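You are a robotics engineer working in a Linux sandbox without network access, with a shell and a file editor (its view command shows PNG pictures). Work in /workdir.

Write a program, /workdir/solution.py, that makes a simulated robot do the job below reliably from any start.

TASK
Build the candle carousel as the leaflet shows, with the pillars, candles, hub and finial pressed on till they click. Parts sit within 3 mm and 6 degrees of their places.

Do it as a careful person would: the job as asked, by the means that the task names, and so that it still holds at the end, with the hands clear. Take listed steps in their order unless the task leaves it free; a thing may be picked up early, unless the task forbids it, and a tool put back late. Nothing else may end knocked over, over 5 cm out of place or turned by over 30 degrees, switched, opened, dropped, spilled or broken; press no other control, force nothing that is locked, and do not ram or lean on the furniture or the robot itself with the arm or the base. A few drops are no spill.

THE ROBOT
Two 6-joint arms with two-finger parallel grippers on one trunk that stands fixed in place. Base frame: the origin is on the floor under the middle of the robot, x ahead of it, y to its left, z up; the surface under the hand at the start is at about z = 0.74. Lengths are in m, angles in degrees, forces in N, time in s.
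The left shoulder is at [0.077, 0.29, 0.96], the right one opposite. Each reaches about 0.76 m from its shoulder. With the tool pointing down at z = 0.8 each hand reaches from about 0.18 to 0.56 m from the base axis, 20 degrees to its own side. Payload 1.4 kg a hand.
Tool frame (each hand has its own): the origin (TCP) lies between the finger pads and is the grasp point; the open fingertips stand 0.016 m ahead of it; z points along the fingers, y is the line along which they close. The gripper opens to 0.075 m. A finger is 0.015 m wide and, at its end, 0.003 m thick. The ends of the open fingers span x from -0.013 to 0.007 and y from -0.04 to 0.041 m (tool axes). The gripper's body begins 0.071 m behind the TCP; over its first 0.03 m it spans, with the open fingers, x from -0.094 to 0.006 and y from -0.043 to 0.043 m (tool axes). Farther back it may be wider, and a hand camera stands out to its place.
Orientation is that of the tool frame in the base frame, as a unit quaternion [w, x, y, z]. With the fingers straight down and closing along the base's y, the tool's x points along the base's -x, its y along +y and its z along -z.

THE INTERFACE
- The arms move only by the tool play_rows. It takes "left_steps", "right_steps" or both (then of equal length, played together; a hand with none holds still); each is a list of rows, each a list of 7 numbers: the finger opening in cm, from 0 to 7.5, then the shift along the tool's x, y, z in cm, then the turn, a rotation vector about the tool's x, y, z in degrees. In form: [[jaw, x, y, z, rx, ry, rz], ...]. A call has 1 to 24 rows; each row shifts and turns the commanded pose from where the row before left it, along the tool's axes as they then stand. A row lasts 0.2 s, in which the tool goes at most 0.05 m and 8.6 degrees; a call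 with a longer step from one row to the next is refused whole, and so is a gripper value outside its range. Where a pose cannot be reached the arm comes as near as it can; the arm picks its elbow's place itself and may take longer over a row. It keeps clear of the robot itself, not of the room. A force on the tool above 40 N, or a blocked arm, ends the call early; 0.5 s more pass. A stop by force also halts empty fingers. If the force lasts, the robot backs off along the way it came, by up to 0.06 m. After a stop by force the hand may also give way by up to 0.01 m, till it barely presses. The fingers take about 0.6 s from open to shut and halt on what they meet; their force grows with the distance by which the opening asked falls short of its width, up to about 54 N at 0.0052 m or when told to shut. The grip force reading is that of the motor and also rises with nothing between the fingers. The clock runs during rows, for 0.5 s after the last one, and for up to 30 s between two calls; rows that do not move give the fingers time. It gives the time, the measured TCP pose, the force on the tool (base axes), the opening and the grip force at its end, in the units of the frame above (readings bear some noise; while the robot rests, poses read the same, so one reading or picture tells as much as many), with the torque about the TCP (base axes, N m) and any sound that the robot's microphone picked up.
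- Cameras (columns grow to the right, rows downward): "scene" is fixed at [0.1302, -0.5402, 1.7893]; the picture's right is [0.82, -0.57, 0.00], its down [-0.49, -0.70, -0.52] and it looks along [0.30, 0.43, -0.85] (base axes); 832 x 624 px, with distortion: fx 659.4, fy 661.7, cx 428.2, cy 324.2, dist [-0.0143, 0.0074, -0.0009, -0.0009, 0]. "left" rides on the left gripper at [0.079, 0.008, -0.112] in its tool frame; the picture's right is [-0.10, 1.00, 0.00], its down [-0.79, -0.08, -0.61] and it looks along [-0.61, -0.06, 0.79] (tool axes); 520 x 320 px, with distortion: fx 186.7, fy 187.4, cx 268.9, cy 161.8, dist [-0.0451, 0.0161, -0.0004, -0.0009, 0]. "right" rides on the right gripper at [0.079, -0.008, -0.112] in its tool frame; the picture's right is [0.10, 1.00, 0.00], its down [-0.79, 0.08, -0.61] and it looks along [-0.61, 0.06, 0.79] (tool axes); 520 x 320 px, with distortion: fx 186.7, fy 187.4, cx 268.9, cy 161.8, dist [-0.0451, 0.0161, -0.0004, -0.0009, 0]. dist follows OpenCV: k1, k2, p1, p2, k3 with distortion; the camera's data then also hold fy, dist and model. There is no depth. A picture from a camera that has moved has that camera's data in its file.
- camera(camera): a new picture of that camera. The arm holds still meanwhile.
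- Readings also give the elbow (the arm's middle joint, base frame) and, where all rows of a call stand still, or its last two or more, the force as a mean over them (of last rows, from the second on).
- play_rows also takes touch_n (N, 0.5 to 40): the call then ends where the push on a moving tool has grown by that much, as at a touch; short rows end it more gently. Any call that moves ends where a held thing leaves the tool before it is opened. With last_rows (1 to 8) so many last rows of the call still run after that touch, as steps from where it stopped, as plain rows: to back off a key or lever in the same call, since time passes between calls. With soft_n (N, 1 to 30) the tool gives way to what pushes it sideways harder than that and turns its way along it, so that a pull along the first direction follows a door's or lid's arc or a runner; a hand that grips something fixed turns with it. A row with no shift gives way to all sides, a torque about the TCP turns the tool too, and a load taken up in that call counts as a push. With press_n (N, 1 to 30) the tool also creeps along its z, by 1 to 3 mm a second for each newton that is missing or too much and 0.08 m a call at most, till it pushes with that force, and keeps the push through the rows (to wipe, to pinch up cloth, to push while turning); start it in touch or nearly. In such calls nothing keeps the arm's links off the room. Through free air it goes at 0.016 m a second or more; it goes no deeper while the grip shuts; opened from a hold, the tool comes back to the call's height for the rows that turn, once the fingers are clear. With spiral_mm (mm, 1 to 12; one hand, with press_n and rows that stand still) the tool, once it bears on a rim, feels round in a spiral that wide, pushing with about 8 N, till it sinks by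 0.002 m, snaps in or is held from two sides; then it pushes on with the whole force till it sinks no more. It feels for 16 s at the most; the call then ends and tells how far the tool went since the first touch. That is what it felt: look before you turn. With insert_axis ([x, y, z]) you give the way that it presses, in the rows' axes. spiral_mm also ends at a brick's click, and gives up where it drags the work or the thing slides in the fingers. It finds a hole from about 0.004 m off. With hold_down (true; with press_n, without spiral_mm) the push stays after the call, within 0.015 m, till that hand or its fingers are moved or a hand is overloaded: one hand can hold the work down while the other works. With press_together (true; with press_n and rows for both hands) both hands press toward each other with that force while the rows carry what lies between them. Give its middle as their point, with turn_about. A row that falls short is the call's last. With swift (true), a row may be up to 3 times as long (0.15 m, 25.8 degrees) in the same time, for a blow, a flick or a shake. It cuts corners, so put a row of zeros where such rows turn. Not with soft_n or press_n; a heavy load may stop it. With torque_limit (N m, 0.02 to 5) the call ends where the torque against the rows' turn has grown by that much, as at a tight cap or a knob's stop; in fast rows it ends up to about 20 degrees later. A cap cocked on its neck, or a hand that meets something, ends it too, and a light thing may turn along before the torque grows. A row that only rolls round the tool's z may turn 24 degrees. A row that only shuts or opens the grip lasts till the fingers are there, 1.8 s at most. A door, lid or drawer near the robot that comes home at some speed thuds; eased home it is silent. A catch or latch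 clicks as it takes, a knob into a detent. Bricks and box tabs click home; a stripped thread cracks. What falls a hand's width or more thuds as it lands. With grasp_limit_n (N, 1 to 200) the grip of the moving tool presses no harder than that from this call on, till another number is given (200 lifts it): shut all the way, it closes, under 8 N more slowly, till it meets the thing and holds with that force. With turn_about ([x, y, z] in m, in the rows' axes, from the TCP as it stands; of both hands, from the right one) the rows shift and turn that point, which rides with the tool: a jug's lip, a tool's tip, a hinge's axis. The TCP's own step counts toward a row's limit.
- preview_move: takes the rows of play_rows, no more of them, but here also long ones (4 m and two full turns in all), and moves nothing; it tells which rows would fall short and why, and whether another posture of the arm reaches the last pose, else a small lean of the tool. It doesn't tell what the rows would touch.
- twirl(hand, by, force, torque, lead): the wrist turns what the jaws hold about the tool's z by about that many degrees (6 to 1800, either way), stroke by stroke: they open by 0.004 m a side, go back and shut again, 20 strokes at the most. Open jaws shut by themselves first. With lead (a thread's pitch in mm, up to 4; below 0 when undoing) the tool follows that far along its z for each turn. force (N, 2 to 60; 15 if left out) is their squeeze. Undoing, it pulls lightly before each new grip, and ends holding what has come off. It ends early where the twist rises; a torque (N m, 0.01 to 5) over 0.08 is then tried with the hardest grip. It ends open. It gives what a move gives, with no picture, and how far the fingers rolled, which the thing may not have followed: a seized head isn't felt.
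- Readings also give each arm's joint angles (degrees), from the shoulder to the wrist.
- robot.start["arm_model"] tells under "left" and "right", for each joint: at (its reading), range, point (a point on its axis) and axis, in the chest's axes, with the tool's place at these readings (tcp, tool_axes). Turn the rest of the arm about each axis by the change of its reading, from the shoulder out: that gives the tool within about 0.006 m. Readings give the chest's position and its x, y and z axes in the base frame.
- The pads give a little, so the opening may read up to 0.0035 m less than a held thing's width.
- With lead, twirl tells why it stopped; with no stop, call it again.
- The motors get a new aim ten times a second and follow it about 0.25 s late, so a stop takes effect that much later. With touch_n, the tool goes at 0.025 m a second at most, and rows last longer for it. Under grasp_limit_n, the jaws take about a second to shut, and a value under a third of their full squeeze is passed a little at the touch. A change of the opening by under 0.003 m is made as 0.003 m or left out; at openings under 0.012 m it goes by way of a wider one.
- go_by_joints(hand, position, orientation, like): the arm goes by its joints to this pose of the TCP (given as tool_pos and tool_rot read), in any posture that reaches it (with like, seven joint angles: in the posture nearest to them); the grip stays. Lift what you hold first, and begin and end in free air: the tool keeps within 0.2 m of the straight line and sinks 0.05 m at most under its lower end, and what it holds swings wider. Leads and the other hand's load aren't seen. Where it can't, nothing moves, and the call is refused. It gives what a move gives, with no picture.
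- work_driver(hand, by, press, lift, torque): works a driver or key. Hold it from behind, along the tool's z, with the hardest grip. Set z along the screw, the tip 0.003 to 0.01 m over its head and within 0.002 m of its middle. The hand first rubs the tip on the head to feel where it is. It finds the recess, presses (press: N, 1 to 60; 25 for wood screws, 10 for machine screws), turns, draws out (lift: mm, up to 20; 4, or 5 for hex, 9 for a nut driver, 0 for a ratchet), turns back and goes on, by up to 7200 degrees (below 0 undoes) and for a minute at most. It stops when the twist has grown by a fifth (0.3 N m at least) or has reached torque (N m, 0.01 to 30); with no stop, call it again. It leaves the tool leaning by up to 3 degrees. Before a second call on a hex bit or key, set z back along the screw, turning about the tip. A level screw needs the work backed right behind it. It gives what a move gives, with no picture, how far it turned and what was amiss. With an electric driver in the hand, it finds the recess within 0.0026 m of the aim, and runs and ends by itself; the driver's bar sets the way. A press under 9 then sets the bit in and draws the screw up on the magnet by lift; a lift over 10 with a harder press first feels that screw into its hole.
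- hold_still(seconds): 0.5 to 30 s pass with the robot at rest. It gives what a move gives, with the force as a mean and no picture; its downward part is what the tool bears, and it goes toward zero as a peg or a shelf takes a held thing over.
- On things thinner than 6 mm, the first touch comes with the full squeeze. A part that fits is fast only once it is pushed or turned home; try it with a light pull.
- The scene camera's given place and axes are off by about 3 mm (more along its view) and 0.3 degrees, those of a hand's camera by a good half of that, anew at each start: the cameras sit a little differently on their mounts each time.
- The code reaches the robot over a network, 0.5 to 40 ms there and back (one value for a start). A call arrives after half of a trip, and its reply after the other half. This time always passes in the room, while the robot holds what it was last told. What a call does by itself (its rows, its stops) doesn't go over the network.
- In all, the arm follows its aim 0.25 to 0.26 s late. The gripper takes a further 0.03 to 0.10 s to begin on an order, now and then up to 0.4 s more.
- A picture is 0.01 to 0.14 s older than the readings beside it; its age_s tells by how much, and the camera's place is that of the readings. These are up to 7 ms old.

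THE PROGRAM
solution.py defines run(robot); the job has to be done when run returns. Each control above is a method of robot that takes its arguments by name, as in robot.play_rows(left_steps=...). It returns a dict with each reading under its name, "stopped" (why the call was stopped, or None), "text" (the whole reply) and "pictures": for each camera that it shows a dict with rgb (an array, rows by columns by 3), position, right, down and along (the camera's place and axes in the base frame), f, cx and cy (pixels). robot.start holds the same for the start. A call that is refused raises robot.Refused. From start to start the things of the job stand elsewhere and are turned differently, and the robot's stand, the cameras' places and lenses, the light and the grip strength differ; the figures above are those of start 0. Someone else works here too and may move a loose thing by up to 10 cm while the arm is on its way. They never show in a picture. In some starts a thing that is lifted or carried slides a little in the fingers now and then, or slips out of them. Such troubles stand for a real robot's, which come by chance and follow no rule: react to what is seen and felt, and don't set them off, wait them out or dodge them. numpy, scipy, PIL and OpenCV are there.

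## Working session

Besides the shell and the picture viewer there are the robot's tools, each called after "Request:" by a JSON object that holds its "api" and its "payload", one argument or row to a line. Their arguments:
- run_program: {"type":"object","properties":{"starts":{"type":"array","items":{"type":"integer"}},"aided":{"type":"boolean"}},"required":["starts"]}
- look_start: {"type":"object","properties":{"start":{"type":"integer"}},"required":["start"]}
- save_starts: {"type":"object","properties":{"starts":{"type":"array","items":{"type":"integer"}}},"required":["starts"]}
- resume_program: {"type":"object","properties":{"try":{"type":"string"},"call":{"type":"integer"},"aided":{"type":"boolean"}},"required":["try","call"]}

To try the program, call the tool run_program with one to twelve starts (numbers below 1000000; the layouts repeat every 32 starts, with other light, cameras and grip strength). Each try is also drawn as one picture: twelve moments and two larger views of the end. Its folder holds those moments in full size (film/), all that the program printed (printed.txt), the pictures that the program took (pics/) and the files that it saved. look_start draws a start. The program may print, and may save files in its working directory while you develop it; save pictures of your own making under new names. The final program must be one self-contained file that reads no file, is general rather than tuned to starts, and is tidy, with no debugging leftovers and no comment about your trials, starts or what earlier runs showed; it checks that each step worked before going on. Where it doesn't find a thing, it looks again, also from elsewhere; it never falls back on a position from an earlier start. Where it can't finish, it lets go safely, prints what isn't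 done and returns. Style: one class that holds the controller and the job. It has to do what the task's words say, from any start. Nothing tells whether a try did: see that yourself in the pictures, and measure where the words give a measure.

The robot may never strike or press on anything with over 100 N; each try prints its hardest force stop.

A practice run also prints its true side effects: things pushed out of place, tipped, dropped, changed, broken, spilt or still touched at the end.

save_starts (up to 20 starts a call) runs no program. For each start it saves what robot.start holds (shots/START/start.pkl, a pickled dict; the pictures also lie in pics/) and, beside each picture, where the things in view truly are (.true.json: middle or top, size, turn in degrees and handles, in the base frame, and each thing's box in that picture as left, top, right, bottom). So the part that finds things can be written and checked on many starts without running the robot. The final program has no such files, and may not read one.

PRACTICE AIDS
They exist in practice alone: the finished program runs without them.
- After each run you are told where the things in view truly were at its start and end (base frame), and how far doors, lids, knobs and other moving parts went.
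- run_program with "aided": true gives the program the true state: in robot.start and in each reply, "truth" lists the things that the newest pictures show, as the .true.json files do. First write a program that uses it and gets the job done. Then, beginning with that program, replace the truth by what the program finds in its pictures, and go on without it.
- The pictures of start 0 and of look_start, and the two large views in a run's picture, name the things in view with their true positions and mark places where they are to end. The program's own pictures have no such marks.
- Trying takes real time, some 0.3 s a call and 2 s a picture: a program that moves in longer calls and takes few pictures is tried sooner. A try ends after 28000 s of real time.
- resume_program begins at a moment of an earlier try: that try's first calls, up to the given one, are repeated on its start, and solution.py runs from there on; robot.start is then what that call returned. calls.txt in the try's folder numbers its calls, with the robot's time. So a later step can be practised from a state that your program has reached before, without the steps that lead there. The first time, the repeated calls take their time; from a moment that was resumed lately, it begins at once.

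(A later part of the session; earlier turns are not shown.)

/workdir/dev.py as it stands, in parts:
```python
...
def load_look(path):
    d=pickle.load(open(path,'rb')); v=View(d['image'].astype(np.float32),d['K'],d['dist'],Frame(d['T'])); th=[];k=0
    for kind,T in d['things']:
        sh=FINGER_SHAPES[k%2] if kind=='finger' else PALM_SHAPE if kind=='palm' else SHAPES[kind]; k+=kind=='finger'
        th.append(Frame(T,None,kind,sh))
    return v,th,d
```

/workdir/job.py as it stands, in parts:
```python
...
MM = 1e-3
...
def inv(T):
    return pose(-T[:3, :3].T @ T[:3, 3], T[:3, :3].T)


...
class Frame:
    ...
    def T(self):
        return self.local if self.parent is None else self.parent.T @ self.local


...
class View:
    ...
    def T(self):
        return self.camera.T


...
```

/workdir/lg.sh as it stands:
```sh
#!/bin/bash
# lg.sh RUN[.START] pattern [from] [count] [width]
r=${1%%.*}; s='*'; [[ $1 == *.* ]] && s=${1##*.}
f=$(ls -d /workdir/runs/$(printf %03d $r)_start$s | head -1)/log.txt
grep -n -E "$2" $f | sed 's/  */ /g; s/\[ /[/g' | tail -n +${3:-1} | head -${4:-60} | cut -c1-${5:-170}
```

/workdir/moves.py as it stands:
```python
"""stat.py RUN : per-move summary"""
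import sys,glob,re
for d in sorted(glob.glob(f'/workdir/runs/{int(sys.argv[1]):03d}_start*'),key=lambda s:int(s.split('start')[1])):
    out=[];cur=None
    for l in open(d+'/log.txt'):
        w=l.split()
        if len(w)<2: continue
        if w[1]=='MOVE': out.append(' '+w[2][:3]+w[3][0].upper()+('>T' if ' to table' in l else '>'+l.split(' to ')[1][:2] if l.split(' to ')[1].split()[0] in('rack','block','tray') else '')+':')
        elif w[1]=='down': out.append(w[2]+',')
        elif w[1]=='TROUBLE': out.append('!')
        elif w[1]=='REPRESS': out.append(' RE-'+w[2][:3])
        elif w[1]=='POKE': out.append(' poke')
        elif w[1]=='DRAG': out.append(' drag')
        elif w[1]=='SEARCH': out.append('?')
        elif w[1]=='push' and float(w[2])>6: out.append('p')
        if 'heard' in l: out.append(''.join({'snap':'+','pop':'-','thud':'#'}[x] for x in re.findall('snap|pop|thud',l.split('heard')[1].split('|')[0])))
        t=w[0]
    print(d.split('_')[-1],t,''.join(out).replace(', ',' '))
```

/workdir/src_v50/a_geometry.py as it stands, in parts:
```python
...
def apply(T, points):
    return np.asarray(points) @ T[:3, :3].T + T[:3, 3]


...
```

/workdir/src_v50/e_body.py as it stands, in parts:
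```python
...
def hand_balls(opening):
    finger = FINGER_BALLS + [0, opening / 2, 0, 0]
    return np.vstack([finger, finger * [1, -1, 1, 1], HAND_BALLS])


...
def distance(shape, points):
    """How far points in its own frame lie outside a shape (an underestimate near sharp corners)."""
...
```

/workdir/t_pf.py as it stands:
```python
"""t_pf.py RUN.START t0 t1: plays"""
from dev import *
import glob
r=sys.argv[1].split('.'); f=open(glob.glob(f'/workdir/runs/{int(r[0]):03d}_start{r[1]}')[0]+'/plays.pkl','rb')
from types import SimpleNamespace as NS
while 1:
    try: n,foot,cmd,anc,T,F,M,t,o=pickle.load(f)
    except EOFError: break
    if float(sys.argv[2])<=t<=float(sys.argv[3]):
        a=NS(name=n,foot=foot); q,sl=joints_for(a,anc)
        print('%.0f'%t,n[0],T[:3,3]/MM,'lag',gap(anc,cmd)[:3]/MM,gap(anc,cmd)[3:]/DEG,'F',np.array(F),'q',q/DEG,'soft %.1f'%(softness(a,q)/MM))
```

```bash
cd /workdir; sed -n '140,200p' runs/050_start25/log.txt | sed 's/  */ /g; s/\[ /[/g' | cut -c1-200; python3 moves.py 50 | head -40
```

```text
[180] MOVE tree left cost 1.5 from [327.8 -267. 739.6] to turntable [516.1 122.6 769.6] grip [0. 0. 37.] [0.8 0. -0.6] [0. 1. 0.]
[199] LOOK 37 left moved [-0.3 -1.7 -2.1 0.3 -0.3 -0.2] 1.41s 
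[199] confirm tree 0.85/60 True [0.2 0.1 0.2] [0. 0. 0.1]
[201] LOOK 38 left moved [-0.9 -0.7 0.2 -0.1 -0.2 -0.1] 0.97s 
[201] near 0.68/67
[203] shut 20.5 22.0 [0.1 -0.4 0.1]
[205] play l 5 at [323.7 -259.6 810.5] w 20.5 heard: thud
[205] LOOK 39 left moved [0.3 0.7 -1.4 0.2 0.1 -0.1] 1.38s tree 0.75/91 tree 0.02/144
[205] load 0.75/91
[211] LOOK 40 left moved [-0.8 1. -0. -0. 0. 0.2] 2.64s tree 0.66/90
[211] load 0.66/90
[211] LOOK 41 scene moved [0.1 -0.1 0. 0. 0. 0. ] 2.45s vane 0.53/24 tree 0.00/37
[211] DOUBT vane 0.53/24 0.10 0.91 [550.7 213.5 752.4]
[211] DOUBT tree 0.00/37 -1.00 1.00 [320. -223.1 739.9]
[214] LOOK 42 left moved [0.1 -0. -0. 0.1 0. -0. ] 1.86s tree 0.71/90
[214] load 0.71/90
[221] down 10 -0.7,-0.3,2.6/0.0 0.3,-0.3,0.1/0.0 1.2,-0.0,-0.5/0.0 2.4,1.6,-1.7/0.7 3.8,0.4,-1.5/0.3 1.7,0.2,-4.3/1.0 -0.9,0.2,-8.5/0.5
[221] home [-1.2 0.1 -0.2] [0.3 -0.4 0.1] soft 5.2
[222] push 1 [0.5 0.7 0.1] 0
[225] LOOK 43 left moved [-1.1 -2. -0.5 -0.1 0.1 -0.2] 3.67s 
[225] RELEASED tree 0.85/80 [-0. -0. 0.5] tilt 0.1
[225] DOUBT pillar 0.11/12 -0.00 0.15 [450. -121. 749.4]

[225] CHECKPOINT c144 call 144 real 315 robot 110
[225] STEP tree
[225] LOOK 44 scene moved [0. -0. 0. 0. 0. -0.] 3.32s vane 0.42/80
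[225] DOUBT vane 0.42/80 0.18 0.98 [393.1 296.4 764.8]
[225] SIGHT finial 0.76 new [354.8 183.3 747.7] False 
[225] SEARCH tree [320. -223.1 740. ] right
[236] LOOK 45 right moved [0.6 -0.4 -0.1 -0.1 0.1 -0. ] 1.51s 
[236] SEARCH tree [315.6 -217.8 740. ] right
[237] LOOK 46 right moved [1.3 -0.4 -0.3 0.2 -0. -0.2] 1.40s 
[237] SEARCH tree [404.7 184.7 740. ] left
[245] LOOK 47 left moved [0.6 0.6 -0.4 -0. -0.3 -0. ] 3.20s 
[245] SEARCH tree [255.1 -187.1 740. ] right
[254] LOOK 48 right moved [2.2 -0.4 -0.2 -0.1 -0.3 -0. ] 2.70s 
[254] SEARCH tree [286. -236.1 740. ] right
[256] LOOK 49 right moved [-0.9 0.7 -0.7 -0.1 0.4 0.2] 3.28s 
[256] SEARCH tree [690.2 -148.3 740. ] right
[261] LOOK 50 right moved [-0.7 0.5 0.3 0.1 -0.2 -0. ] 1.63s 
[261] SEARCH tree [372.8 -241.8 740. ] right
[264] LOOK 51 right moved [0.7 -0.4 0.3 -0.2 -0.1 -0. ] 2.56s leaf 0.43/17
[264] DOUBT leaflet 0.43/17 0.00 0.00 [761. 128.1 743.9]
[264] SEARCH tree [337.6 -402.7 740. ] right
[267] LOOK 52 right moved [-0. 0.5 -0.2 -0. 0. 0. ] 1.28s 
[267] SEARCH tree [680.4 692.4 740. ] left
[275] LOOK 53 left moved [0.2 -0.1 -0.1 0. 0.1 0.1] 1.06s 
[275] DOUBT leaflet 0.58/31 0.00 0.00 [761.1 128.1 743.9]
[275] SEARCH tree [432.8 661. 740. ] left
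[280] LOOK 54 left moved [0. 0.1 0. 0.1 -0.1 0.5] 0.67s leaf 0.53/53
[280] DOUBT leaflet 0.53/53 0.01 0.02 [761.2 128.2 743.9]

[280] CHECKPOINT c169 call 169 real 370 robot 131
[280] STEP tree
[280] LOOK 55 scene moved [0.1 -0.1 0.1 0. 0. 0. ] 2.18s 
[280] SEARCH tree [320. -223.1 740. ] right
[290] LOOK 56 right moved [0.7 -0.8 0. -0.1 -0. -0.2] 2.35s 
[290] SEARCH tree [316.7 -233. 740. ] right
[292] LOOK 57 right moved [-0.1 1.1 -0.4 -0.1 -0. 0.3] 2.38s 
[292] SEARCH tree [384.5 -165.3 740. ] right
[295] LOOK 58 right moved [-0.2 -0.2 -0. 0.1 0.2 -0.1] 1.89s 
start0 [1448]  turL:16 treL:13 treL:8 poke treR:14 pilL:13,+p pilL:13,p+p pilR:15,p+p canL:13,+p canR:16,18,+p canL:14,11,12,15,10,12,13,13,13,15,+p yokR:10,-+10 hubL:12,pp+p vanL:11 vanL:12 poke vanL:13 vanL:12 vanL>T: vanL:13 vanL>T: vanL>T: vanL>T:! poke vanL>T:! vanL>T:! vanL>T: poke poke vanL:13 finL>T: finL:16,ppp+p
start1 [1283] ? vanL>T: vanL>T: turR:13 treL:13 treR:6 treR>T: treR:12,11 pilL:17,+p pilR:+17,pppp pilL:13,p+p canR:16,+p canL:13,+p canL:13,12,p+p yokR:10,--++12 hubL:11,pp+p vanL:13 poke vanL:6 vanL:15 vanL:9 poke vanL:6 vanL>T: vanL:15 finL:15,p+p
start19 [1552]  turR:17 treL:14 treL:10 treR:16 pilR:19,p+p pilR:17,p+p pilR:10,+p canR:15,+p canL:17,+p canR:12,+p yokR:17,7,--+14 RE-pilpp RE-pilpp RE-pil+p hubR:9,p--p-+p RE-pil+p- RE-pil+p RE-pil+p RE-pilp+p vanL:---18,15 RE-pil+p RE-pil+p RE-pil+p vanR:17,5 vanL:14,15 vanR:17,9 vanL>T: poke poke vanL:---8 RE-pil poke RE-pil+p RE-pilp+p RE-pil+p vanL>T: poke vanL>T:!?! poke vanL:16 finR:12,p+p--- RE-pil!
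start20 [962]  turL:13 treL:8 treL:16,9 treL:! treL:10 pilL:9,p+p pilL:6,p+p pilL:10,p+p canL:8,+p canL:15,+p canL:13,+p yokR>T: yokL:6,10 hubL:12,p+p vanL:11 vanL:12 vanL:9 vanL:8 poke vanL:15 vanL:9 finL>T: finL:9,p+p
start24 [1345]  turR:14 treR:12 treL:10 poke treR:8 pilL:13,p+p pilR:14,+p pilR:12,+p canR:15,+p canL:13,+p canR:15,17,13,+p yokR>T: yokR:8,10 hubL:7,pp+p vanL:10 poke vanL:21 vanL>T: vanL:13,18,12,10 vanL>T: poke poke vanL:19,14,13 vanL:---+++13,10,--13 RE-pil poke RE-pil+p RE-pil+p vanL>T: poke vanL:14 finL>T: finL:!? finL:16,p+p
start25 [551] ?????? turR:13 treR:15,7 treL:#10,????????????????????????????????????????????????????????????
start26 [1333]  vanL>T: turL:14,9 treR:12 treL:15 poke poke treR:8 pilL:15,+p pilR:14,12,+p pilL:17,+p canL:12,+p canR:12,+p canL:17,+p yokR>T: yokL:!! yokL:!! yokR:6,--+12,+ hubL:8,pp+p vanL:---++11 RE-pil+p poke vanL:--14 RE-pil+p RE-pilpp RE-pil+p vanL:--15 RE-pil+p RE-pil+p vanL:13,11 poke vanL:6 vanL>T: vanL:8 finL:11,p+p
start27 [1827]  finR>T: turR:13 treL:10 treL:13 treL:12 pilL:14,11,+p pilR:10,p+p pilR:10,8,+p canR:16,+p canL:18,+p canL:13,+p yokR:14,10 hubL:12,pp+p vanL:9 poke poke vanL:!#7 RE-pilpp+ RE-pil-pp RE-pilp+p RE-pil-p++p RE-pil-+p+ vanR:! poke vanR:- RE-pilp+p RE-pil-pp RE-pilpp RE-pil+p RE-pil-pp RE-pil! RE-can! RE-canppp RE-canppp RE-hubppp vanR:11 vanL:11 vanR:! vanR:! vanL:9,## vanR:! poke vanR:! vanL>T: vanL:13 poke vanR:! vanR:!
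start28 [1136]  turR:14 treR:11 treL:17 poke treR:7 pilR:15,8,p+p pilR:10,p+p pilL:15,pp+p canR:14,+p canL:13,11,+p canR:11,+p yokR:8,11 hubR:! hubR:17,pp+p vanL:11 poke vanL:13 vanL:11 poke vanL:11,6 poke vanL:15 vanL:8 finR>T: finR:! finR:! finR:! finR:! finR:! finR:! finR:! finR>T: finR:15,18,11,p+p
start29 [1417]  turR:11,12 treR:14 treR:12 treL:12 RE-tre pilR:8,p+p pilL:14,pp+p pilR:10,7,p+p canL:11,13,10,12,9,11,11,12,9,9,12,11,!12,12,14,13,12,14,18,+p canR:11,+p canR:11,+p yokR:7,10 hubL:13,pp+p vanL:8 vanL:6 vanL:12 poke vanL:12 poke poke poke vanL:17,18 poke RE-van poke poke vanL>T: vanL:9 finR:13,13,12,+p
start30 [1524]  turR:11 treL:14 treL:9 poke treR:12 pilL:11,+p pilR:9,p+p pilR:13,+p canR:11,+p canL:13,+p canR:6,+p yokR:15,-16,--11,+ RE-pil+p RE-pilpp RE-pil+p hubR:8,pp+p vanL:11 poke vanL:15,7 poke vanL:13 vanL>T: vanL:14 vanL>T: poke vanL:13 vanL>T: vanL>T: poke vanL:15,--7 RE-pilpp RE-pil! RE-pil+p RE-pilpp RE-pil! RE-pilpp RE-canppp RE-canppp RE-canppp RE-hub RE-pilpp RE-pil! finR:8,p+p
start31 [1187]  turR:14 treL:8 treL:9 poke poke treR:9 pilL:8,+p pilL:11,p+p pilL:15,p+p canL:11,13,+p canR:17,+p canL:11,13,12,10,11,12,11,14,12,18,+p yokR:!??? yokR:12,--++16 hubL:10,pp+p vanL:16 poke vanL:13 vanL:15 vanR:7 poke vanL:17 poke vanL:12 finR:17,17,11,+p
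```

```bash
cd /workdir; python3 t_pf.py 50.25 185 207 | cut -c1-200; cat show.py | head -30
```

```text
191 r [ 257.6 -581.4 1159.5] lag [-0.2 -0.5  3.1] [-0.4  0.2  0. ] F [ 0.5 -3.6  5.9] q [-56.1  -6.9  74.8  63.4  91.2  -1.8] soft 5.6
199 l [ 307.1 -235.5  808.7] lag [ 1.9  0.9 -3.6] [ 0.2 -0.1  0.1] F [-0.4 -0.8  1.6] q [66.7 48.2 87.7 -6.9 95.   5.3] soft 8.8
201 l [ 323.7 -261.2  779.9] lag [ 1.1  0.2 -0.1] [ 0.1  0.2 -0.1] F [-5.3  9.8  1.9] q [66.1 57.1 77.2 -5.6 94.9  5.3] soft 9.4
202 l [ 325.3 -261.6  779.7] lag [0.6 0.8 0.1] [0.1 0.4 0.1] F [-4.8  9.4  3.6] q [65.9 57.4 76.8 -5.3 94.8  5.3] soft 9.4
203 l [ 324.8 -261.5  779.9] lag [ 1.1  0.7 -0.1] [-0.   0.3 -0. ] F [-1.1  2.  -0.1] q [65.9 57.4 76.6 -5.  94.9  5.3] soft 9.3
205 l [ 323.7 -259.6  810.5] lag [ 1.3 -1.6  9.5] [-1.  -0.4  0.1] F [ 0.2 -0.3 -2. ] q [65.9 53.8 75.   1.2 94.9  5.3] soft 9.2
"""show.py run cols scale n[:kind[:width]] ... -> v/m.png (suffix r on n = raw)"""
from dev import *
import glob
_r=(sys.argv[1]+'.*').split('.'); run=glob.glob(f'/workdir/runs/{int(_r[0]):03d}_start{_r[1]}')[0]; cols=int(sys.argv[2]); sc=float(sys.argv[3]); ims=[]
for a in sys.argv[4:]:
    a=a.split(':'); raw=a[0].endswith('r'); v,th,d=load_look(f'{run}/looks/{int(a[0].rstrip("r")):03d}.pkl'); crop=None
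    if len(a)>1:
        if a[1]=='tcp': p=min((H[:3,3] for H in d['hands']),key=lambda p:np.linalg.norm(project(v,p)-v.K[:2,2])+1000*np.linalg.norm(p-v.T[:3,3]))
        elif a[1] in 'LR': p=d['hands']['LR'.index(a[1])][:3,3]
        else:
            k=a[1].rstrip('0123456789'); t=[t for t in th if t.kind==k][int(a[1][len(k):] or 0)]; p=apply(t.T,t.shape.centre)
        crop=(*project(v,p),int(a[2]) if len(a)>2 else 120)
    im=draw(v,th,sc,crop,only=[] if raw else None); cv2.putText(im,a[0],(3,14),0,.5,(255,255,255)); ims.append(im)
tile(ims,cols)
```

```bash
cd /workdir; export OMP_NUM_THREADS=1; python3 show.py 50.25 3 2 37:tcp:200 38:tcp:200 39:tcp:200 37r:tcp:200 38r:tcp:200 39r:tcp:200; sed -n 1,142p src/e_body.py
```

```text
from d2_detect import *
# ---------------------------------------------------------------- the robot's body and its clearance

# Sections of a finger in mm: z, the range of x, and how far its faces lie outside the jaw's gap.
FINGER = np.array([(16, -6.3, 3.8, 0, 3.3), (-5, -22.4, 3, 0, 7.3), (-53.5, -76, 7.8, 4.9, 21), (-72, -90, 8, 5, 23)])
TRUNK = make_shape([cone for y in (-300, 300) for cone in lathe([(858, 50), (990, 50)], DARK, (60, y))],
                   [box(-100, 173, -444, 444, 804, 858, DARK)], 100)
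FAR = 0.04      # a clearance that counts as free


def finger_shape(sign):
    rings = [[(x0, sign * inner, z), (x1, sign * inner, z), (x1, sign * outer, z), (x0, sign * outer, z)]
             for z, x0, x1, inner, outer in FINGER]
    return make_shape([], [(np.array(b + a), DARK) for a, b in zip(rings, rings[1:])], 2)


def finger_balls():
    """Balls (x, y, z, radius) that fill the finger on the +y side of a shut gripper."""
    balls = []
    for z in (14.3, 10, 5, -1, -8, -17, -28, -42, -60):
        x0, x1, inner, outer = (np.interp(-z, -FINGER[:, 0], column) for column in FINGER.T[1:])
        radius = (outer - inner) / 2
        count = round((x1 - x0) / (2 * radius + 3)) + 1
        balls += [(x, inner + radius, z, radius) for x in np.linspace(x0 + radius, x1 - radius, count)]
    return np.array(balls + [(-84, 14, -66, 16)]) * MM


FINGER_SHAPES = [finger_shape(1), finger_shape(-1)]
PALM_SHAPE = make_shape([], [box(-94, 6, -43, 43, -100, -64, DARK)], 4)
FINGER_BALLS = finger_balls()
HAND_BALLS = np.array([(x, y, -84, 22) for x in (-82, -57, -32, -8) for y in (-33, -11, 11, 33)]
                      + [(-44, 0, z, 36) for z in (-115, -145, -175)]
                      + [(x, 0, -122, 14) for x in (0, 20, 40, 60)] + [(85, 0, -120, 27)]) * MM


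def hand_balls(opening):
    finger = FINGER_BALLS + [0, opening / 2, 0, 0]
    return np.vstack([finger, finger * [1, -1, 1, 1], HAND_BALLS])


def load_balls(load):
    """Balls on the edges of a held thing, in tool axes."""
    points = outline_points(load.shape, X)[0]
    points = points[np.unique((points / (7 * MM)).round(), axis=0, return_index=True)[1]]
    return np.c_[apply(load.local, points), np.full(len(points), 2 * MM)]


def body_balls(arm, q, balls):
    """Centres (posture by ball) and radii of the balls that ride on the tool and of those on the links."""
    points, axes, T = linkage(arm, q)
    shoulder, elbow, knuckle, centre = (points[:, k] for k in (1, 2, 3, 4))
    links = [(elbow + share * (shoulder - elbow), 55) for share in (0, 0.3)]
    links += [(knuckle + share * (elbow - knuckle), 50) for share in (0, 0.25, 0.5, 0.75)]
    motor = -0.055 * SIDE[arm.name] * axes[:, 4]
    links += [(centre + motor, 42), ((centre + knuckle) / 2 + motor, 42)]
    riding = balls[:, :3] @ T[:, :3, :3].transpose(0, 2, 1) + T[:, None, :3, 3]
    return (np.concatenate([riding, np.stack([p for p, _ in links], 1)], 1),
            np.r_[balls[:, 3], [r * MM for _, r in links]])


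def distance(shape, points):
    """How far points in its own frame lie outside a shape (an underestimate near sharp corners)."""
    best = np.full(len(points), np.inf)
    radial = {}
    for x, y, z0, z1, r0, r1, material in shape.cones:
        if material != HOLE:
            if (x, y) not in radial:
                radial[x, y] = np.hypot(points[:, 0] - x, points[:, 1] - y)
            level = np.clip(points[:, 2], z0, z1)
            out, over = radial[x, y] - r0 - (r1 - r0) * (level - z0) / (z1 - z0), np.abs(points[:, 2] - level)
            best = np.minimum(best, np.where(over > 0, np.hypot(np.maximum(out, 0), over), np.maximum(out, level - z1)))
    for planes in shape.planes[shape.hull_material != HOLE]:
        best = np.minimum(best, (points @ planes[:, :3].T + planes[:, 3]).max(1))
    return best


def clearance(centres, radii, solids, bulk_weight=1.0):
    """For each posture, the least gap (up to FAR) between its balls and the table or the (shape, pose) pairs.

    The gaps of the big balls, which model the robot roughly, may be made to count for less.
    """
    gaps = np.minimum(centres[..., 2] - TABLE_Z - radii, FAR)
    flat, radii = centres.reshape(-1, 3), np.broadcast_to(radii, gaps.shape).ravel()
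    gaps, xs = gaps.ravel(), np.ascontiguousarray(flat.T)
    for shape, T in solids:
        outline = apply(T, shape.edge_points)
        low, high = outline.min(0) - FAR, outline.max(0) + FAR
        near = np.flatnonzero((xs[2] - radii < high[2]) & (np.abs(2 * xs[1] - low[1] - high[1])
                                                          < high[1] - low[1] + 2 * radii))
        near = near[np.abs(2 * xs[0, near] - low[0] - high[0]) < high[0] - low[0] + 2 * radii[near]]
        if len(near):
            gaps[near] = np.minimum(gaps[near], distance(shape, apply(inv(T), flat[near])) - radii[near])
    gaps = np.where((radii > 15 * MM) & (gaps < FAR), bulk_weight * gaps, gaps)
    return gaps.reshape(centres.shape[:2]).min(1)


PARKED = np.array([-55, -5, 75, 65, 90, 0]) * DEG
BULK = np.array([(0, 0, -10, 50), (-45, 0, -65, 75), (-44, 0, -150, 45), (85, 0, -120, 35)]) * MM


def stride_for(room):
    return np.clip(0.008 + 0.9 * room, 0.01, 0.042)


def posture_path(arm, corners):
    """Postures along straight lines in joint space, and a length in which the tool's turn counts too."""
    q = np.vstack([corners[0]] + [np.linspace(a, b, math.ceil(np.abs((b - a) * LEVERS).sum() / 0.025) + 2)[1:]
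                                  for a, b in zip(corners, corners[1:])])
    T = linkage(arm, q)[2]
    turns = np.linalg.norm(np.diff(T[:, :3, :3], axis=0), axis=(1, 2)) / math.sqrt(2)
    steps = np.maximum(np.linalg.norm(np.diff(T[:, :3, 3], axis=0), axis=1), 0.3 * turns)
    return q, np.r_[0, np.cumsum(np.maximum(steps, 0.2 * np.abs(np.diff(q, axis=0)).max(1)) + 1e-6)]


LEVERS = np.array([0.5, 0.4, 0.35, 0.2, 0.15, 0.1])


def via_postures(arm, start, goal, rng):
    """Batches of ever more roundabout choices of postures to pass between two poses."""
    def within_reach(*tools):
        q, slack = joints_for(arm, np.array(tools))
        return [list(q)] if slack.min() > 3 * DEG else []

    def lifted(T, height, back):
        return raised(T, height) @ pose(-back * Z)

    plans = [[]]
    for top in (0, 0.87, 0.95, 1.02):
        for back in (0, 0.06):
            plans += within_reach(*(lifted(T, max(0.03, top - T[2, 3] - back), back) for T in (start, goal)))
    yield plans
    ends = joints_for(arm, np.array([start, goal]))[0]
    for _ in range(8):
        plans = []
        for _ in range(40):
            aside = [pose(polar(*rng.uniform(0, (0.14 * rng.integers(2), 6.3, 0.02)))) @ T for T in (start, goal)]
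            out, back = (sum(within_reach(T) + within_reach(lifted(T, *rng.uniform(0, (0.2, 0.1)))), []) for T in aside)
            middle = ends[0] + rng.random(6) * (ends[1] - ends[0]) + rng.normal(0, 12 * DEG, 6)
            middle[1:3] += rng.random() * (PARKED[1:3] - middle[1:3])
            middle = np.clip(middle, JOINT_RANGE[:, 0] + 8 * DEG, JOINT_RANGE[:, 1] - 8 * DEG)
            plans.append(out + [middle] * rng.integers(2) + back[::-1])
        yield plans
```

View /workdir/v/m.png

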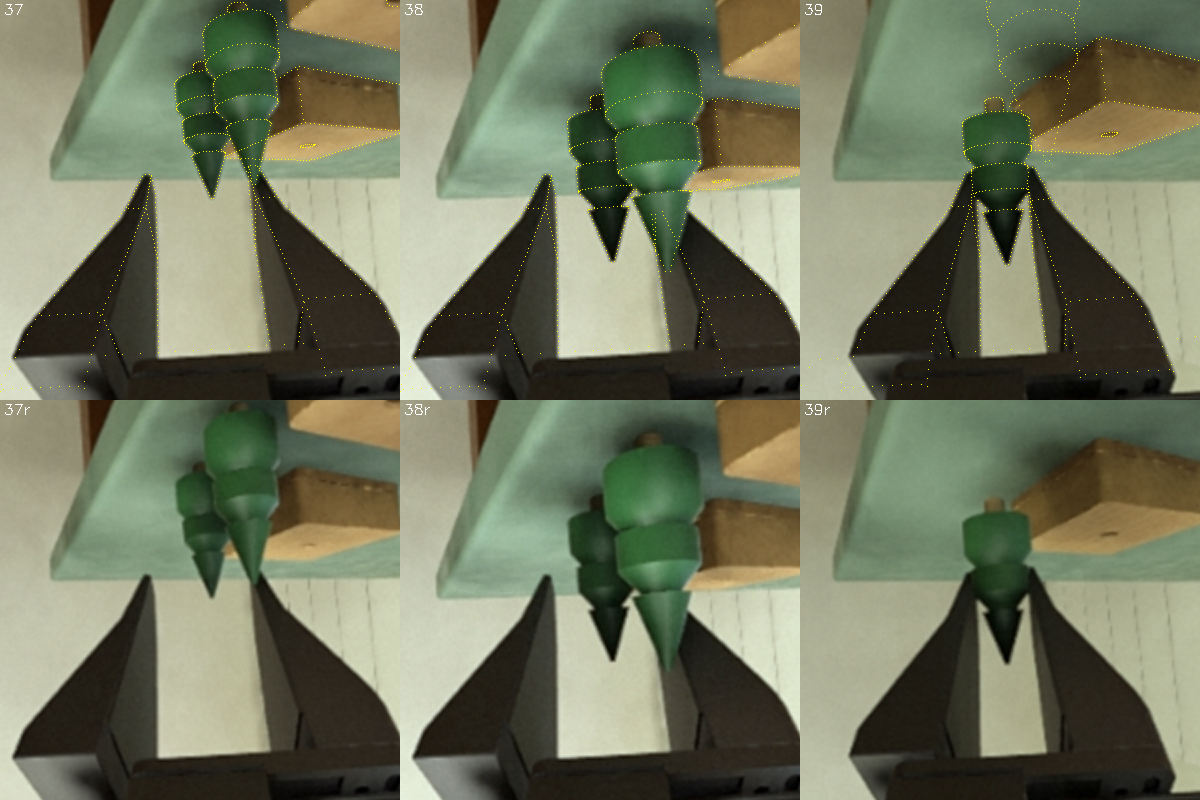

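```bash
cd /workdir; export OMP_NUM_THREADS=1; cat t_ck.py; cat > t_a.py <<'E'
from dev import *
v,th,d=load_look('runs/050_start25/looks/038.pkl')
H=d['hands'][0]
trees=[t for t in th if t.kind=='tree']
for t in trees:
    print(t.T[:3,3]/MM, apply(inv(H),apply(t.T,np.array([0,0,.056])))/MM)
    for jaw in (.036,.028,.02):
        b=hand_balls(jaw); print(jaw, (distance(t.shape,apply(inv(t.T)@H,b[:,:3]))-b[:,3]).min()/MM)
E
python3 t_a.py; cat src/b2_parts.py
```

```text
"""load a checkpoint offline: from t_ck import *; s=ck('043_start9/c893')"""
from dev import *
class Fake:
    start=None; Refused=Exception
def ck(path):
    os.makedirs('/tmp/w',exist_ok=True); os.chdir('/tmp/w')
    s=Dev.restore(Fake(),f'/workdir/runs/{path}.ck'); s.p=lambda *a:print(*a); return s
[479.7  76.4 768.2] [ 102.4  304.1 -192.2]
0.036 272.7503984972453
0.028 272.7503984972453
0.02 272.7503984972453
[ 328.2 -266.9  739.8] [-16.5   2.3  -4.6]
0.036 4.962844643612057
0.028 0.9629831881227978
0.02 -3.0367873630623463
[ 320.  -223.1  739.9] [ 10.1  17.5 -36.9]
0.036 4.839026725897914
0.028 1.299154542872224
0.02 -1.5793675564670209
from b_shapes import *
# ---------------------------------------------------------------- the kit, in mm

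TABLE_Z = 0.74
THIRDS = np.arange(3) * 120 * DEG
SIXTHS = np.arange(6) * 60 * DEG
PILLAR_SPOTS = [tuple(polar(73.2, a + 90 * DEG)[:2]) for a in THIRDS]
CUP_SPOTS = [tuple(polar(98.2, a + 30 * DEG)[:2]) for a in THIRDS]
TREE_SPOTS = [tuple(polar(34, a + 90 * DEG)[:2]) for a in THIRDS]
RACK_COLUMNS = (-52, 0, 52)
TRAY_HOLES = [(x, y) for x in (-75, 75) for y in (-75, 0, 75)]
BLADE = [(40.6, 7.4), (61.3, 17.4), (103, 22.3), (108.6, 16.9)]


def kit_shapes():
    base = lathe([(0, 115.1), (15.7, 115.1)], BROWN) + lathe([(15.7, 8.6), (24.4, 8.6)], BRASS) + round_hole(24.4, 3.7)
    yoke = lathe([(9.7, 13.7), (24.1, 13.7)], BROWN) + round_hole(24.1, 4.7)
    turntable = lathe([(0, 3.5, STEEL), (23.8, 3.5), (23.8, 52.1), (32.5, 52.1), (32.5, 6.9), (118.5, 6.9), (122.4, 8.6),
                       (128.6, 3.7, STEEL), (197, 3.7)], PALE)
    for pillar, cup, tree in zip(PILLAR_SPOTS, CUP_SPOTS, TREE_SPOTS):
        base += round_hole(15.7, 4.9, pillar) + round_hole(29.5, 6.7, cup)
        base += lathe([(15.7, 14.4), (18.4, 14.4), (18.4, 9.7), (29.5, 9.7)], BRASS, cup)
        yoke += lathe([(0, 14), (9.7, 14)], BROWN, pillar) + round_hole(9.7, 5.7, pillar)
        turntable += round_hole(32.5, 3.9, tree)
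    rails = [box(x - 14, x + 14, -105.5, 105.5, 6, 24.3, TAN) for x in (-75, 75)]
    blade = prism(BLADE + [(x, -y) for x, y in BLADE[::-1]], -0.8, 0.8, PALE, pose((0, 0, 5.5), rot(X * 30 * DEG)))
    return {
        "base": make_shape(base, spacing=3),
        "rack": make_shape([cone for x, r in ((-55, 4.5), (0, 7.6), (55, 4.5)) for y in RACK_COLUMNS
                            for cone in round_hole(19.3, r, (x, y))], [box(-78, 78, -75, 75, 0, 19.3, TAN)], 3),
        "block": make_shape(round_hole(28.3, 4.5), [box(-40, 40, -40, 40, 0, 28.3, TAN)], 3),
        "tray": make_shape([], [box(-95.5, 95.5, -105.5, 105.5, 0, 6, TAN)] + rails
                           + [square_hole(24.3, 3.6, pose((*at, 0))) for at in TRAY_HOLES], 3),
        "turntable": make_shape(turntable, spacing=2),
        "tree": make_shape(lathe([(0, 3.5, BROWN), (8.6, 3.5), (8.6, 12.9), (19.7, 12.9), (26.5, 8.5), (26.5, 10.8),
                                  (35.5, 10.8), (42.6, 4.6), (42.6, 7.8), (63.5, 0.3)], GREEN)),
        "pillar": make_shape(lathe([(0, 4.4), (8.5, 4.4), (8.5, 8.9), (15, 8.9, RED), (18.8, 8.9), (24, 8.9), (28, 6.5),
                                    (33.5, 8.6), (39, 7), (75, 8.2), (111, 7), (116.5, 8.6), (122, 6.5), (126.3, 8.9),
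                                    (131, 8.9, RED), (134.9, 8.9), (140, 8.9), (140, 4.6), (149.5, 4.6)], PALE)),
        "candle": make_shape(lathe([(0, 6.9), (67, 6.9), (71.5, 3.5)], RED)),
        "yoke": make_shape(yoke, [prism([(17, 0), (14, 73.2), (-14, 73.2), (-17, 0)], 0, 9.7, BROWN, spin(a))
                                  for a in THIRDS], 2),
        "hub": make_shape(lathe([(0, 19.8), (11.8, 19.8), (11.8, 27.8), (29.2, 27.8), (29.2, 2.9, TAN), (40.7, 2.9)], RED),
                          [square_hole(29.2, 4.1, spin(a) @ pose((18.9, 0, 0))) for a in SIXTHS]),
        "vane": make_shape([], [box(-3.3, 3.3, -3.3, 3.3, -12, 0, PALE), box(-4.5, 42.3, -4.9, 4.9, 0, 10.7, PALE),
                                blade]),
        "leaflet": make_shape([], [box(0, 2, -210, 210, 0, 297, PAPER, pose(R=about(Y, 30 * DEG))),
                                   box(0, 188, -210, 210, 0, 1, PAPER)], 6),
        "finial": make_shape(lathe([(0, 7.8), (12, 7.8), (17, 9.3), (23, 9.3), (31, 6.5), (46, 0.4)], BRASS)),
    }


SHAPES = kit_shapes()
```

```bash
cd /workdir; ./lg.sh 50.27 'MOVE|TROUBLE|RELEASED|heard|POKE|REPRESS|HELD|kept' 46 90 200
```

```text
529:[876] REPRESS pillar [391. 67. 746.7] 8 4 3 -0.3
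532:[902] play r 23 {'firm': True} at [379.8 59.4 904.3] w 0.0 right hand out of reach, approached as far as the arm can: row 12 (row 12: the arm would meet the robot's body; short by 0.008 m and 1.0 
548:[904] REPRESS pillar [512.7 14.4 746.1] 9 4 2 -0.2
550:[942] play l 20 {'firm': True} at [505. 10. 914.5] w 0.0 heard: pop
552:[947] play l 23 {'firm': True} at [503.7 10.5 912.7] w 0.0 heard: snap, snap
558:[949] REPRESS pillar [408.6 -57.1 746.6] 11 5 1 -0.2
560:[966] play r 20 {'firm': True} at [408.4 -50.4 913.5] w 0.0 heard: pop, snap
562:[968] play r 7 at [400.1 -62.4 949.8] w 0.0 heard: snap
567:[968] MOVE vane right cost 1.9 from [219.4 144.5 764.2] to hub [426.4 -3.8 959.6] grip [24. 0. 5.4] [-0.5 0. -0.9] [-0. -1. 0.]
568:[968] TROUBLE no clear way for the right arm
573:[968] POKE vane -30 cost 0.1
586:[991] MOVE vane right cost 3.6 from [219.2 144.4 764.5] to hub [423. 4.6 959.4] grip [8. 0. 5.4] [-0.5 0. -0.9] [-0. -1. 0.]
596:[1041] play r 27 at [385. 7.4 1004.7] w 9.2 heard: pop
634:[1085] RELEASED vane 0.04/117 [-0.7 3.2 1.6] tilt 2.6
649:[1085] REPRESS pillar [514.1 14.8 745.5] 13 9 3 -0.1
652:[1127] play l 23 {'firm': True} at [504.8 15. 912.2] w 0.0 heard: snap
667:[1129] REPRESS pillar [409.2 -57. 747.1] 14 9 2 -0.1
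669:[1158] play r 5 at [425.7 -53.6 936.8] w 0.0 heard: pop
683:[1170] REPRESS pillar [400.6 70.3 745.8] 14 10 3 -0.3
694:[1206] REPRESS pillar [512. 13.6 745.6] 14 10 3 -0.1
696:[1223] play l 20 {'firm': True} at [503.8 16.2 912.2] w 0.0 heard: snap
707:[1225] REPRESS pillar [406.6 -55.3 747.3] 15 10 2 -0.1
709:[1252] play r 20 {'firm': True} at [432.8 -59.4 929.8] w 0.0 heard: pop
720:[1259] REPRESS pillar [399.9 71.4 745.7] 15 11 3 -0.3
721:[1259] TROUBLE no finger gets at the yoke
727:[1259] REPRESS candle [493. -72.2 759.1] 15 11 3 -0.0
735:[1278] kept [-15.3 -2.4 -42.7] [-14.1, -10.8, 18.7]
736:[1280] TROUBLE something keeps the jaws from the candle
749:[1280] REPRESS candle [483.8 97.1 759. ] 15 11 3 1.2
764:[1347] RELEASED candle 0.00/23 [-0. -0. 1.7] tilt 0.0
774:[1347] REPRESS candle [341.9 5.6 759.6] 15 11 3 0.0
792:[1393] RELEASED candle 0.79/62 [-0.1 -0. -0.2] tilt 0.2
797:[1393] REPRESS hub [456.3 25. 928.5] 15 11 3 -1.2
810:[1424] RELEASED hub 0.87/155 [0. 0.1 0.8] tilt 0.0
817:[1424] MOVE vane right cost 2.9 from [574.5 -414.4 750.9] to hub [439.7 16.7 959.9] grip [24. 0. 5.4] [-0.5 0.2 -0.8] askew turns [-0. -1. -0.3]
837:[1467] RELEASED vane 0.85/159 [0.5 0. 0.9] tilt 2.1
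846:[1467] MOVE vane left cost 4.3 from [273.8 420.6 751.1] to hub [455.9 45.1 959.5] grip [8. 0. 5.4] [-0.3 0. -0.9] [0. 1. 0.]
868:[1507] RELEASED vane 0.79/99 [0.1 0. -1.6] tilt 1.0
876:[1507] MOVE vane right cost 1.5 from [583.8 -117.6 752.4] to hub [455.8 6.8 960.1] grip [24. 0. 5.4] [-0.6 0. -0.8] [-0. -1. 0.]
884:[1533] kept [-34.9 15.7 -31.6] [7.5, -12.2, 12.3]
885:[1535] TROUBLE something keeps the jaws from the vane
893:[1535] MOVE vane right cost 3.1 from [588. -117.5 751.4] to hub [456.9 6.4 960.1] grip [24. 0. 5.4] [-0.8 -0.2 -0.6] askew turns [-0. -1. 0.3]
901:[1545] kept [-24.8 9.6 -24. ] [0.4, -9.6, 11.6]
902:[1547] TROUBLE something keeps the jaws from the vane
910:[1547] MOVE vane left cost 7.1 from [428.9 62.8 779.4] to hub [440.9 33.2 959.7] grip [34. 0. 5.4] [-0.5 0. -0.9] [-0. -1. 0.]
932:[1604] play l 1 {'firm': True} at [400.5 58.7 973.6] w 24.5 heard: thud, thud
934:[1605] RELEASED vane 0.08/149 [0.2 -0.1 -0.6] tilt 0.8
944:[1605] MOVE vane right cost 3.2 from [586.4 -117.8 752.4] to hub [455.1 11. 960.4] grip [24. 0. 5.4] [-0.6 0.2 -0.7] askew turns [-0. -1. -0.3]
952:[1629] kept [-25.8 23.4 -40.8] [-4.6, -8.9, 13.3]
953:[1631] TROUBLE something keeps the jaws from the vane
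965:[1631] POKE vane 45 cost 0.2
973:[1664] MOVE vane right cost 3.6 from [594.6 -107.2 751.9] to hub [435.4 32.3 956.4] grip [8. 0. 5.4] [-0.6 0. -0.8] [-0. -1. 0.]
981:[1682] kept [-12.6 3.4 -12.8] [0.9, -7.4, 8.9]
982:[1684] TROUBLE something keeps the jaws from the vane
990:[1684] MOVE vane left cost 9.6 from [241.1 264.8 749.8] to table [414.3 439.5 752.3] grip [8. 0. 5.4] [0.3 0.5 -0.8] askew [-0. -0.9 -0.5]
1007:[1727] RELEASED vane 0.99/150 [-2. 0.3 0.2] tilt 1.2
1015:[1727] MOVE vane left cost 2.6 from [415.6 438.2 752.5] to hub [437.3 35.5 957. ] grip [24. 0. 5.4] [-0.5 0.2 -0.8] askew turns [-0. -1. -0.3]
1037:[1771] RELEASED vane 0.89/175 [0.7 0. 1.6] tilt 2.8
1043:[1771] POKE vane -60 cost 0.2
1052:[1796] MOVE vane right cost 2.3 from [593.4 -111.2 751.4] to hub [449.8 15. 958.8] grip [8. 0. 5.4] [-0.6 0. -0.8] [-0. -1. 0.]
1060:[1805] kept [-16.9 7. -34.7] [-9.1, -6.9, 12.4]
1061:[1807] TROUBLE something keeps the jaws from the vane
1069:[1807] MOVE vane right cost 2.8 from [605.1 -106.1 752. ] to hub [453.5 11.6 958.9] grip [24. 0. 5.4] [-0.6 0.2 -0.7] askew turns [-0. -1. -0.3]
1077:[1825] kept [-16.9 7. -13.8] [3.6, -9.4, 9.0]
1078:[1827] TROUBLE something keeps the jaws from the vane
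```

```bash
cd /workdir; sed -n '455,535p' runs/050_start27/log.txt | sed 's/  */ /g; s/\[ /[/g' | cut -c1-260; ls runs/050_start27 | tr '\n' ' '
```

```text
[745] DOUBT vane 0.00/93 -1.00 1.00 [292.6 194.7 765.2]
[745] DOUBT vane 0.00/97 -1.00 1.00 [295.4 270.2 765.1]
[749] LOOK 141 left moved [0. 0.1 0.4 -0. -0.1 0. ] 0.27s vane 0.01/156 cand 0.01/21 yoke 0.12/101 hub 0.03/158 vane 0.13/64 base 0.25/165
[749] load 0.13/64
[749] SLID? 8 0.28/19 0.18/13
[760] way -6.3,10.1,13.1/0.0 -4.4,7.6,12.7/0.0 -4.1,6.7,12.9/0.0 -4.0,6.4,12.4/0.0 -3.8,6.4,12.4/0.0 -3.5,6.4,12.1/0.0 -3.0,6.3,12.0/0.0 -2.7,6.6,11.9/0.0 -2.7,6.7,11.6/0.0 -2.8,6.9,11.3/0.0 -2.8,6.9,11.2/0.0 -3.3,6.6,11.1/0.0 -3.0,6.7,10.9/0.0 -2.6,6.9,10.9/0
[760] TROUBLE something is in the way of the vane

[760] CHECKPOINT c547 call 547 real 1016 robot 449
[760] STEP vane
[762] play l 7 {'firm': True} at [391. -8.8 1013.7] w 13.3 left hand out of reach, approached as far as the arm can: row 6 (row 6: joint 4 at its end (1 is at the shoulder); short by 0.007 m and 1.0 degrees)
[762] LOOK 142 left moved [0.1 0.4 -1. 0.1 0.1 0.1] 1.08s turn 0.08/18 vane 0.02/145 cand 0.03/23 yoke 0.10/90 hub 0.03/147 base 0.24/170 vane 0.15/69
[762] load 0.15/69
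[762] SLID? 10 0.22/14 0.22/13
[772] play l 36 at [447.8 55.5 1029.8] w 9.9 heard: thud
[772] LOOK 143 left moved [0.2 -0.8 -0.6 -0. 0.4 -0.3] 0.52s vane 0.02/146 rack 0.38/19 cand 0.05/19 yoke 0.14/83 hub 0.09/128 vane 0.00/37
[772] pick turntable [0. 0. 0. 0. 0. 0.] 48.8 0 46
[772] LOOK 143 left moved [-0. -0.1 0. 0. 0. -0. ] 0.52s vane 0.03/149 rack 0.37/19 cand 0.47/19 yoke 0.13/78 hub 0.08/132 vane 0.00/36
[772] GONE? vane 0.03/149 -0.26 [420.9 23.2 960.4]
[772] GONE? yoke 0.13/78 0.04 [435.3 9.2 887.3]
[772] load 0.00/36
[772] SLID? 0 0.00/0 0.00/0
[772] LOOK 144 scene moved [0. 0. -0. -0. 0. -0.] 0.68s pill 0.00/17 tree 0.00/21 vane 0.11/94 tree 0.08/36 cand 0.12/16 yoke 0.17/127 hub 0.09/111 base 0.24/280 vane 0.22/22
[772] DOUBT base 0.24/280 0.14 0.57 [434.5 8.1 740.3]
[782] LOOK 145 left moved [-0.1 -0.3 0.5 -0.1 -0. 0.1] 0.81s vane 0.02/159 yoke 0.14/90 hub 0.07/143 vane 0.03/32
[782] pick turntable [0. 0. 0. 0. 0. 0.] 52.699999999999996 0 49
[782] LOOK 145 left moved [0. -0.1 0.1 0. 0. 0. ] 1.03s vane 0.03/160 yoke 0.13/93 hub 0.08/143 vane 0.03/32
[782] GONE? vane 0.03/160 -0.27 [420.8 22.7 960.4]
[782] GONE? yoke 0.13/93 0.06 [435. 8.5 887.3]
[782] load 0.03/32
[782] SLID? 1 0.00/0 0.00/0
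[792] down 7 0.7,0.4,-0.7/0.0 0.8,-0.7,-6.0/0.0 0.9,-0.3,-14.0/0.0
[792] home [0.6 -0.2 -2. ] [0.3 -1.4 -0.4] soft 4.8
[794] push 2.5 [5.7 2.9 3.7] 0
[796] LOOK 146 left moved [0. -0.8 0.4 -0.2 0.2 -0.1] 1.13s vane 0.01/156 yoke 0.09/105 hub 0.07/138 vane 0.07/61
[796] RELEASED vane 0.07/61 [-0. 0.1 1.1] tilt 0.4
[796] pick turntable [0. 0. 0. 0. 0. 0.] 54.5 0 46
[796] LOOK 146 left moved [0. -0.1 0.1 0. 0. -0. ] 1.54s vane 0.02/157 yoke 0.10/103 hub 0.05/159
[796] GONE? vane 0.02/157 -0.16 [421.2 23.2 960.3]
[796] GONE? yoke 0.10/103 0.02 [434.6 8.3 887.3]
[796] DOUBT base 0.56/196 0.31 0.47 [434. 7.6 740.2]
[796] SIGHT vane 0.94 new [451.1 0.2 765.4] False 
[796] LOOK 147 scene moved [0. 0. 0. -0. 0. -0.] 0.62s tree 0.05/21 vane 0.11/103 tree 0.18/41 cand 0.13/16 yoke 0.11/153 hub 0.10/119 base 0.27/277 vane 0.27/44
[796] DOUBT base 0.27/277 0.16 0.62 [434. 7.7 740.2]
[796] DOUBT vane 0.27/44 0.40 0.77 [450.8 0.1 766.8]
[796] LOOK 148 scene moved [0. 0. 0. -0. 0. -0.] 2.15s tree 0.05/22 vane 0.11/101 tree 0.18/41 cand 0.14/16 yoke 0.12/152 hub 0.09/120 base 0.27/279 vane 0.31/43
[796] DOUBT base 0.27/279 0.16 0.64 [434. 7.7 740.2]
[796] DOUBT vane 0.31/43 0.40 0.77 [451.2 0.1 768.1]
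[796] REPRESS pillar [506.6 16.2 746. ] 7 3 3 -0.1
[824] LOOK 149 left moved [-0.9 0.3 0.1 0. -0.2 0.1] 0.56s vane 0.10/153 tree 0.03/30 pill 0.33/37 yoke 0.07/173 hub 0.05/283 fing 0.20/61 fing 0.27/49
[831] push 15 [4.2 3.4 6. ] 0
[836] push 20 [2.8 3.1 -0.1] 0
[838] play l 7 at [489.1 20.2 957.9] w 0.0 heard: snap

[838] CHECKPOINT c575 call 575 real 1188 robot 524
[838] STEP vane
[838] LOOK 150 scene moved [0. 0. -0. -0. 0. -0.] 0.41s pill 0.42/24 tree 0.00/22 vane 0.01/101 tree 0.11/41 cand 0.38/16 yoke 0.39/100 hub 0.31/113 base 0.28/189
[838] DOUBT base 0.28/189 0.09 0.65 [434.8 7.7 740.2]
[838] SIGHT vane 0.71 new [476.8 -57.1 767.5] False 
[838] LOOK 151 scene moved [0. 0. 0. -0. 0. -0.] 0.96s pill 0.42/24 tree 0.00/21 vane 0.00/101 tree 0.11/42 cand 0.00/18 cand 0.38/16 yoke 0.37/113 hub 0.39/118 vane 0.07/43 base 0.19/269
[838] DOUBT base 0.19/269 0.08 0.65 [434.9 7.7 740.1]
[838] DOUBT vane 0.07/43 0.11 0.78 [451.4 0.2 769.3]
[838] REPRESS pillar [405.6 -59.5 746.7] 8 3 2 -0.2
[861] LOOK 152 right moved [0.6 -1.6 -0.2 -0.2 -0.2 -0.5] 1.27s tree 0.05/51 vane 0.09/37 tree 0.00/30 cand 0.48/28 vane 0.04/105 fing 0.30/58 fing 0.32/59
[864] play r 6 at [419.2 -56.8 942.9] w 0.0 heard: pop
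[869] push 15 [1.3 3.2 3. ] 0
[874] push 20 [1.6 3.8 0.1] 0

[876] CHECKPOINT c587 call 587 real 1235 robot 563
[876] STEP vane
[876] LOOK 153 scene moved [0. -0. 0. 0. 0. -0.] 2.03s pill 0.40/33 tree 0.10/20 turn 0.48/48 vane 0.02/99 tree 0.04/34 cand 0.25/16 yoke 0.05/117 hub 0.07/117 bloc 0.52/44 base 0.23/245 vane 0.12/44
[876] DOUBT base 0.23/245 0.13 0.58 [434.4 8.1 740.1]
[876] DOUBT block 0.52/44 0.14 1.00 [310. -404.8 739.7]
[876] DOUBT vane 0.12/44 0.40 0.78 [451.4 0.3 768.8]
[876] REPRESS pillar [391. 67. 746.7] 8 4 3 -0.3
[888] LOOK 154 right moved [-0.3 0.2 -1.3 -0.2 -0.2 0.3] 0.67s pill 0.03/37 pill 0.06/95 tree 0.04/26 turn 0.01/161 vane 0.20/81 tree 0.07/65 cand 0.24/36 tree 0.10/64 pill 0.00/163 cand 0.10/42 cand 0.01/66 yoke 0.38/90 hub 0.32/43 leaf 0.17/182 vane 0.01/93 
[899] push 15.0 [-2.9 0.5 -4.2] 0
[902] play r 23 {'firm': True} at [379.8 59.4 904.3] w 0.0 right hand out of reach, approached as far as the arm can: row 12 (row 12: the arm would meet the robot's body; short by 0.008 m and 1.0 degrees) | heard: snap | stops so far: 1 | stopped in row 13 (r
[902] push 20.0 [-4.3 1.5 -4.2] 1

[904] CHECKPOINT c601 call 601 real 1291 robot 601
c107.ck c138.ck c168.ck c215.ck c22.ck c245.ck c287.ck c325.ck c363.ck c397.ck c43.ck c441.ck c476.ck c502.ck c509.ck c517.ck c547.ck c575.ck c587.ck c601.ck c614.ck c622.ck c623.ck c631.ck c665.ck c676.ck c687.ck c697.ck c705.ck c715.ck c716.ck c722.ck c740.ck c758.ck c76.ck c776.ck c810.ck c840.ck c850.ck c857.ck c889.ck c898.ck c910.ck c920.ck c942.ck c976.ck c986.ck c992.ck calls.txt film film.png log.txt looks pics plays.pkl printed.txt solution.py 
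```

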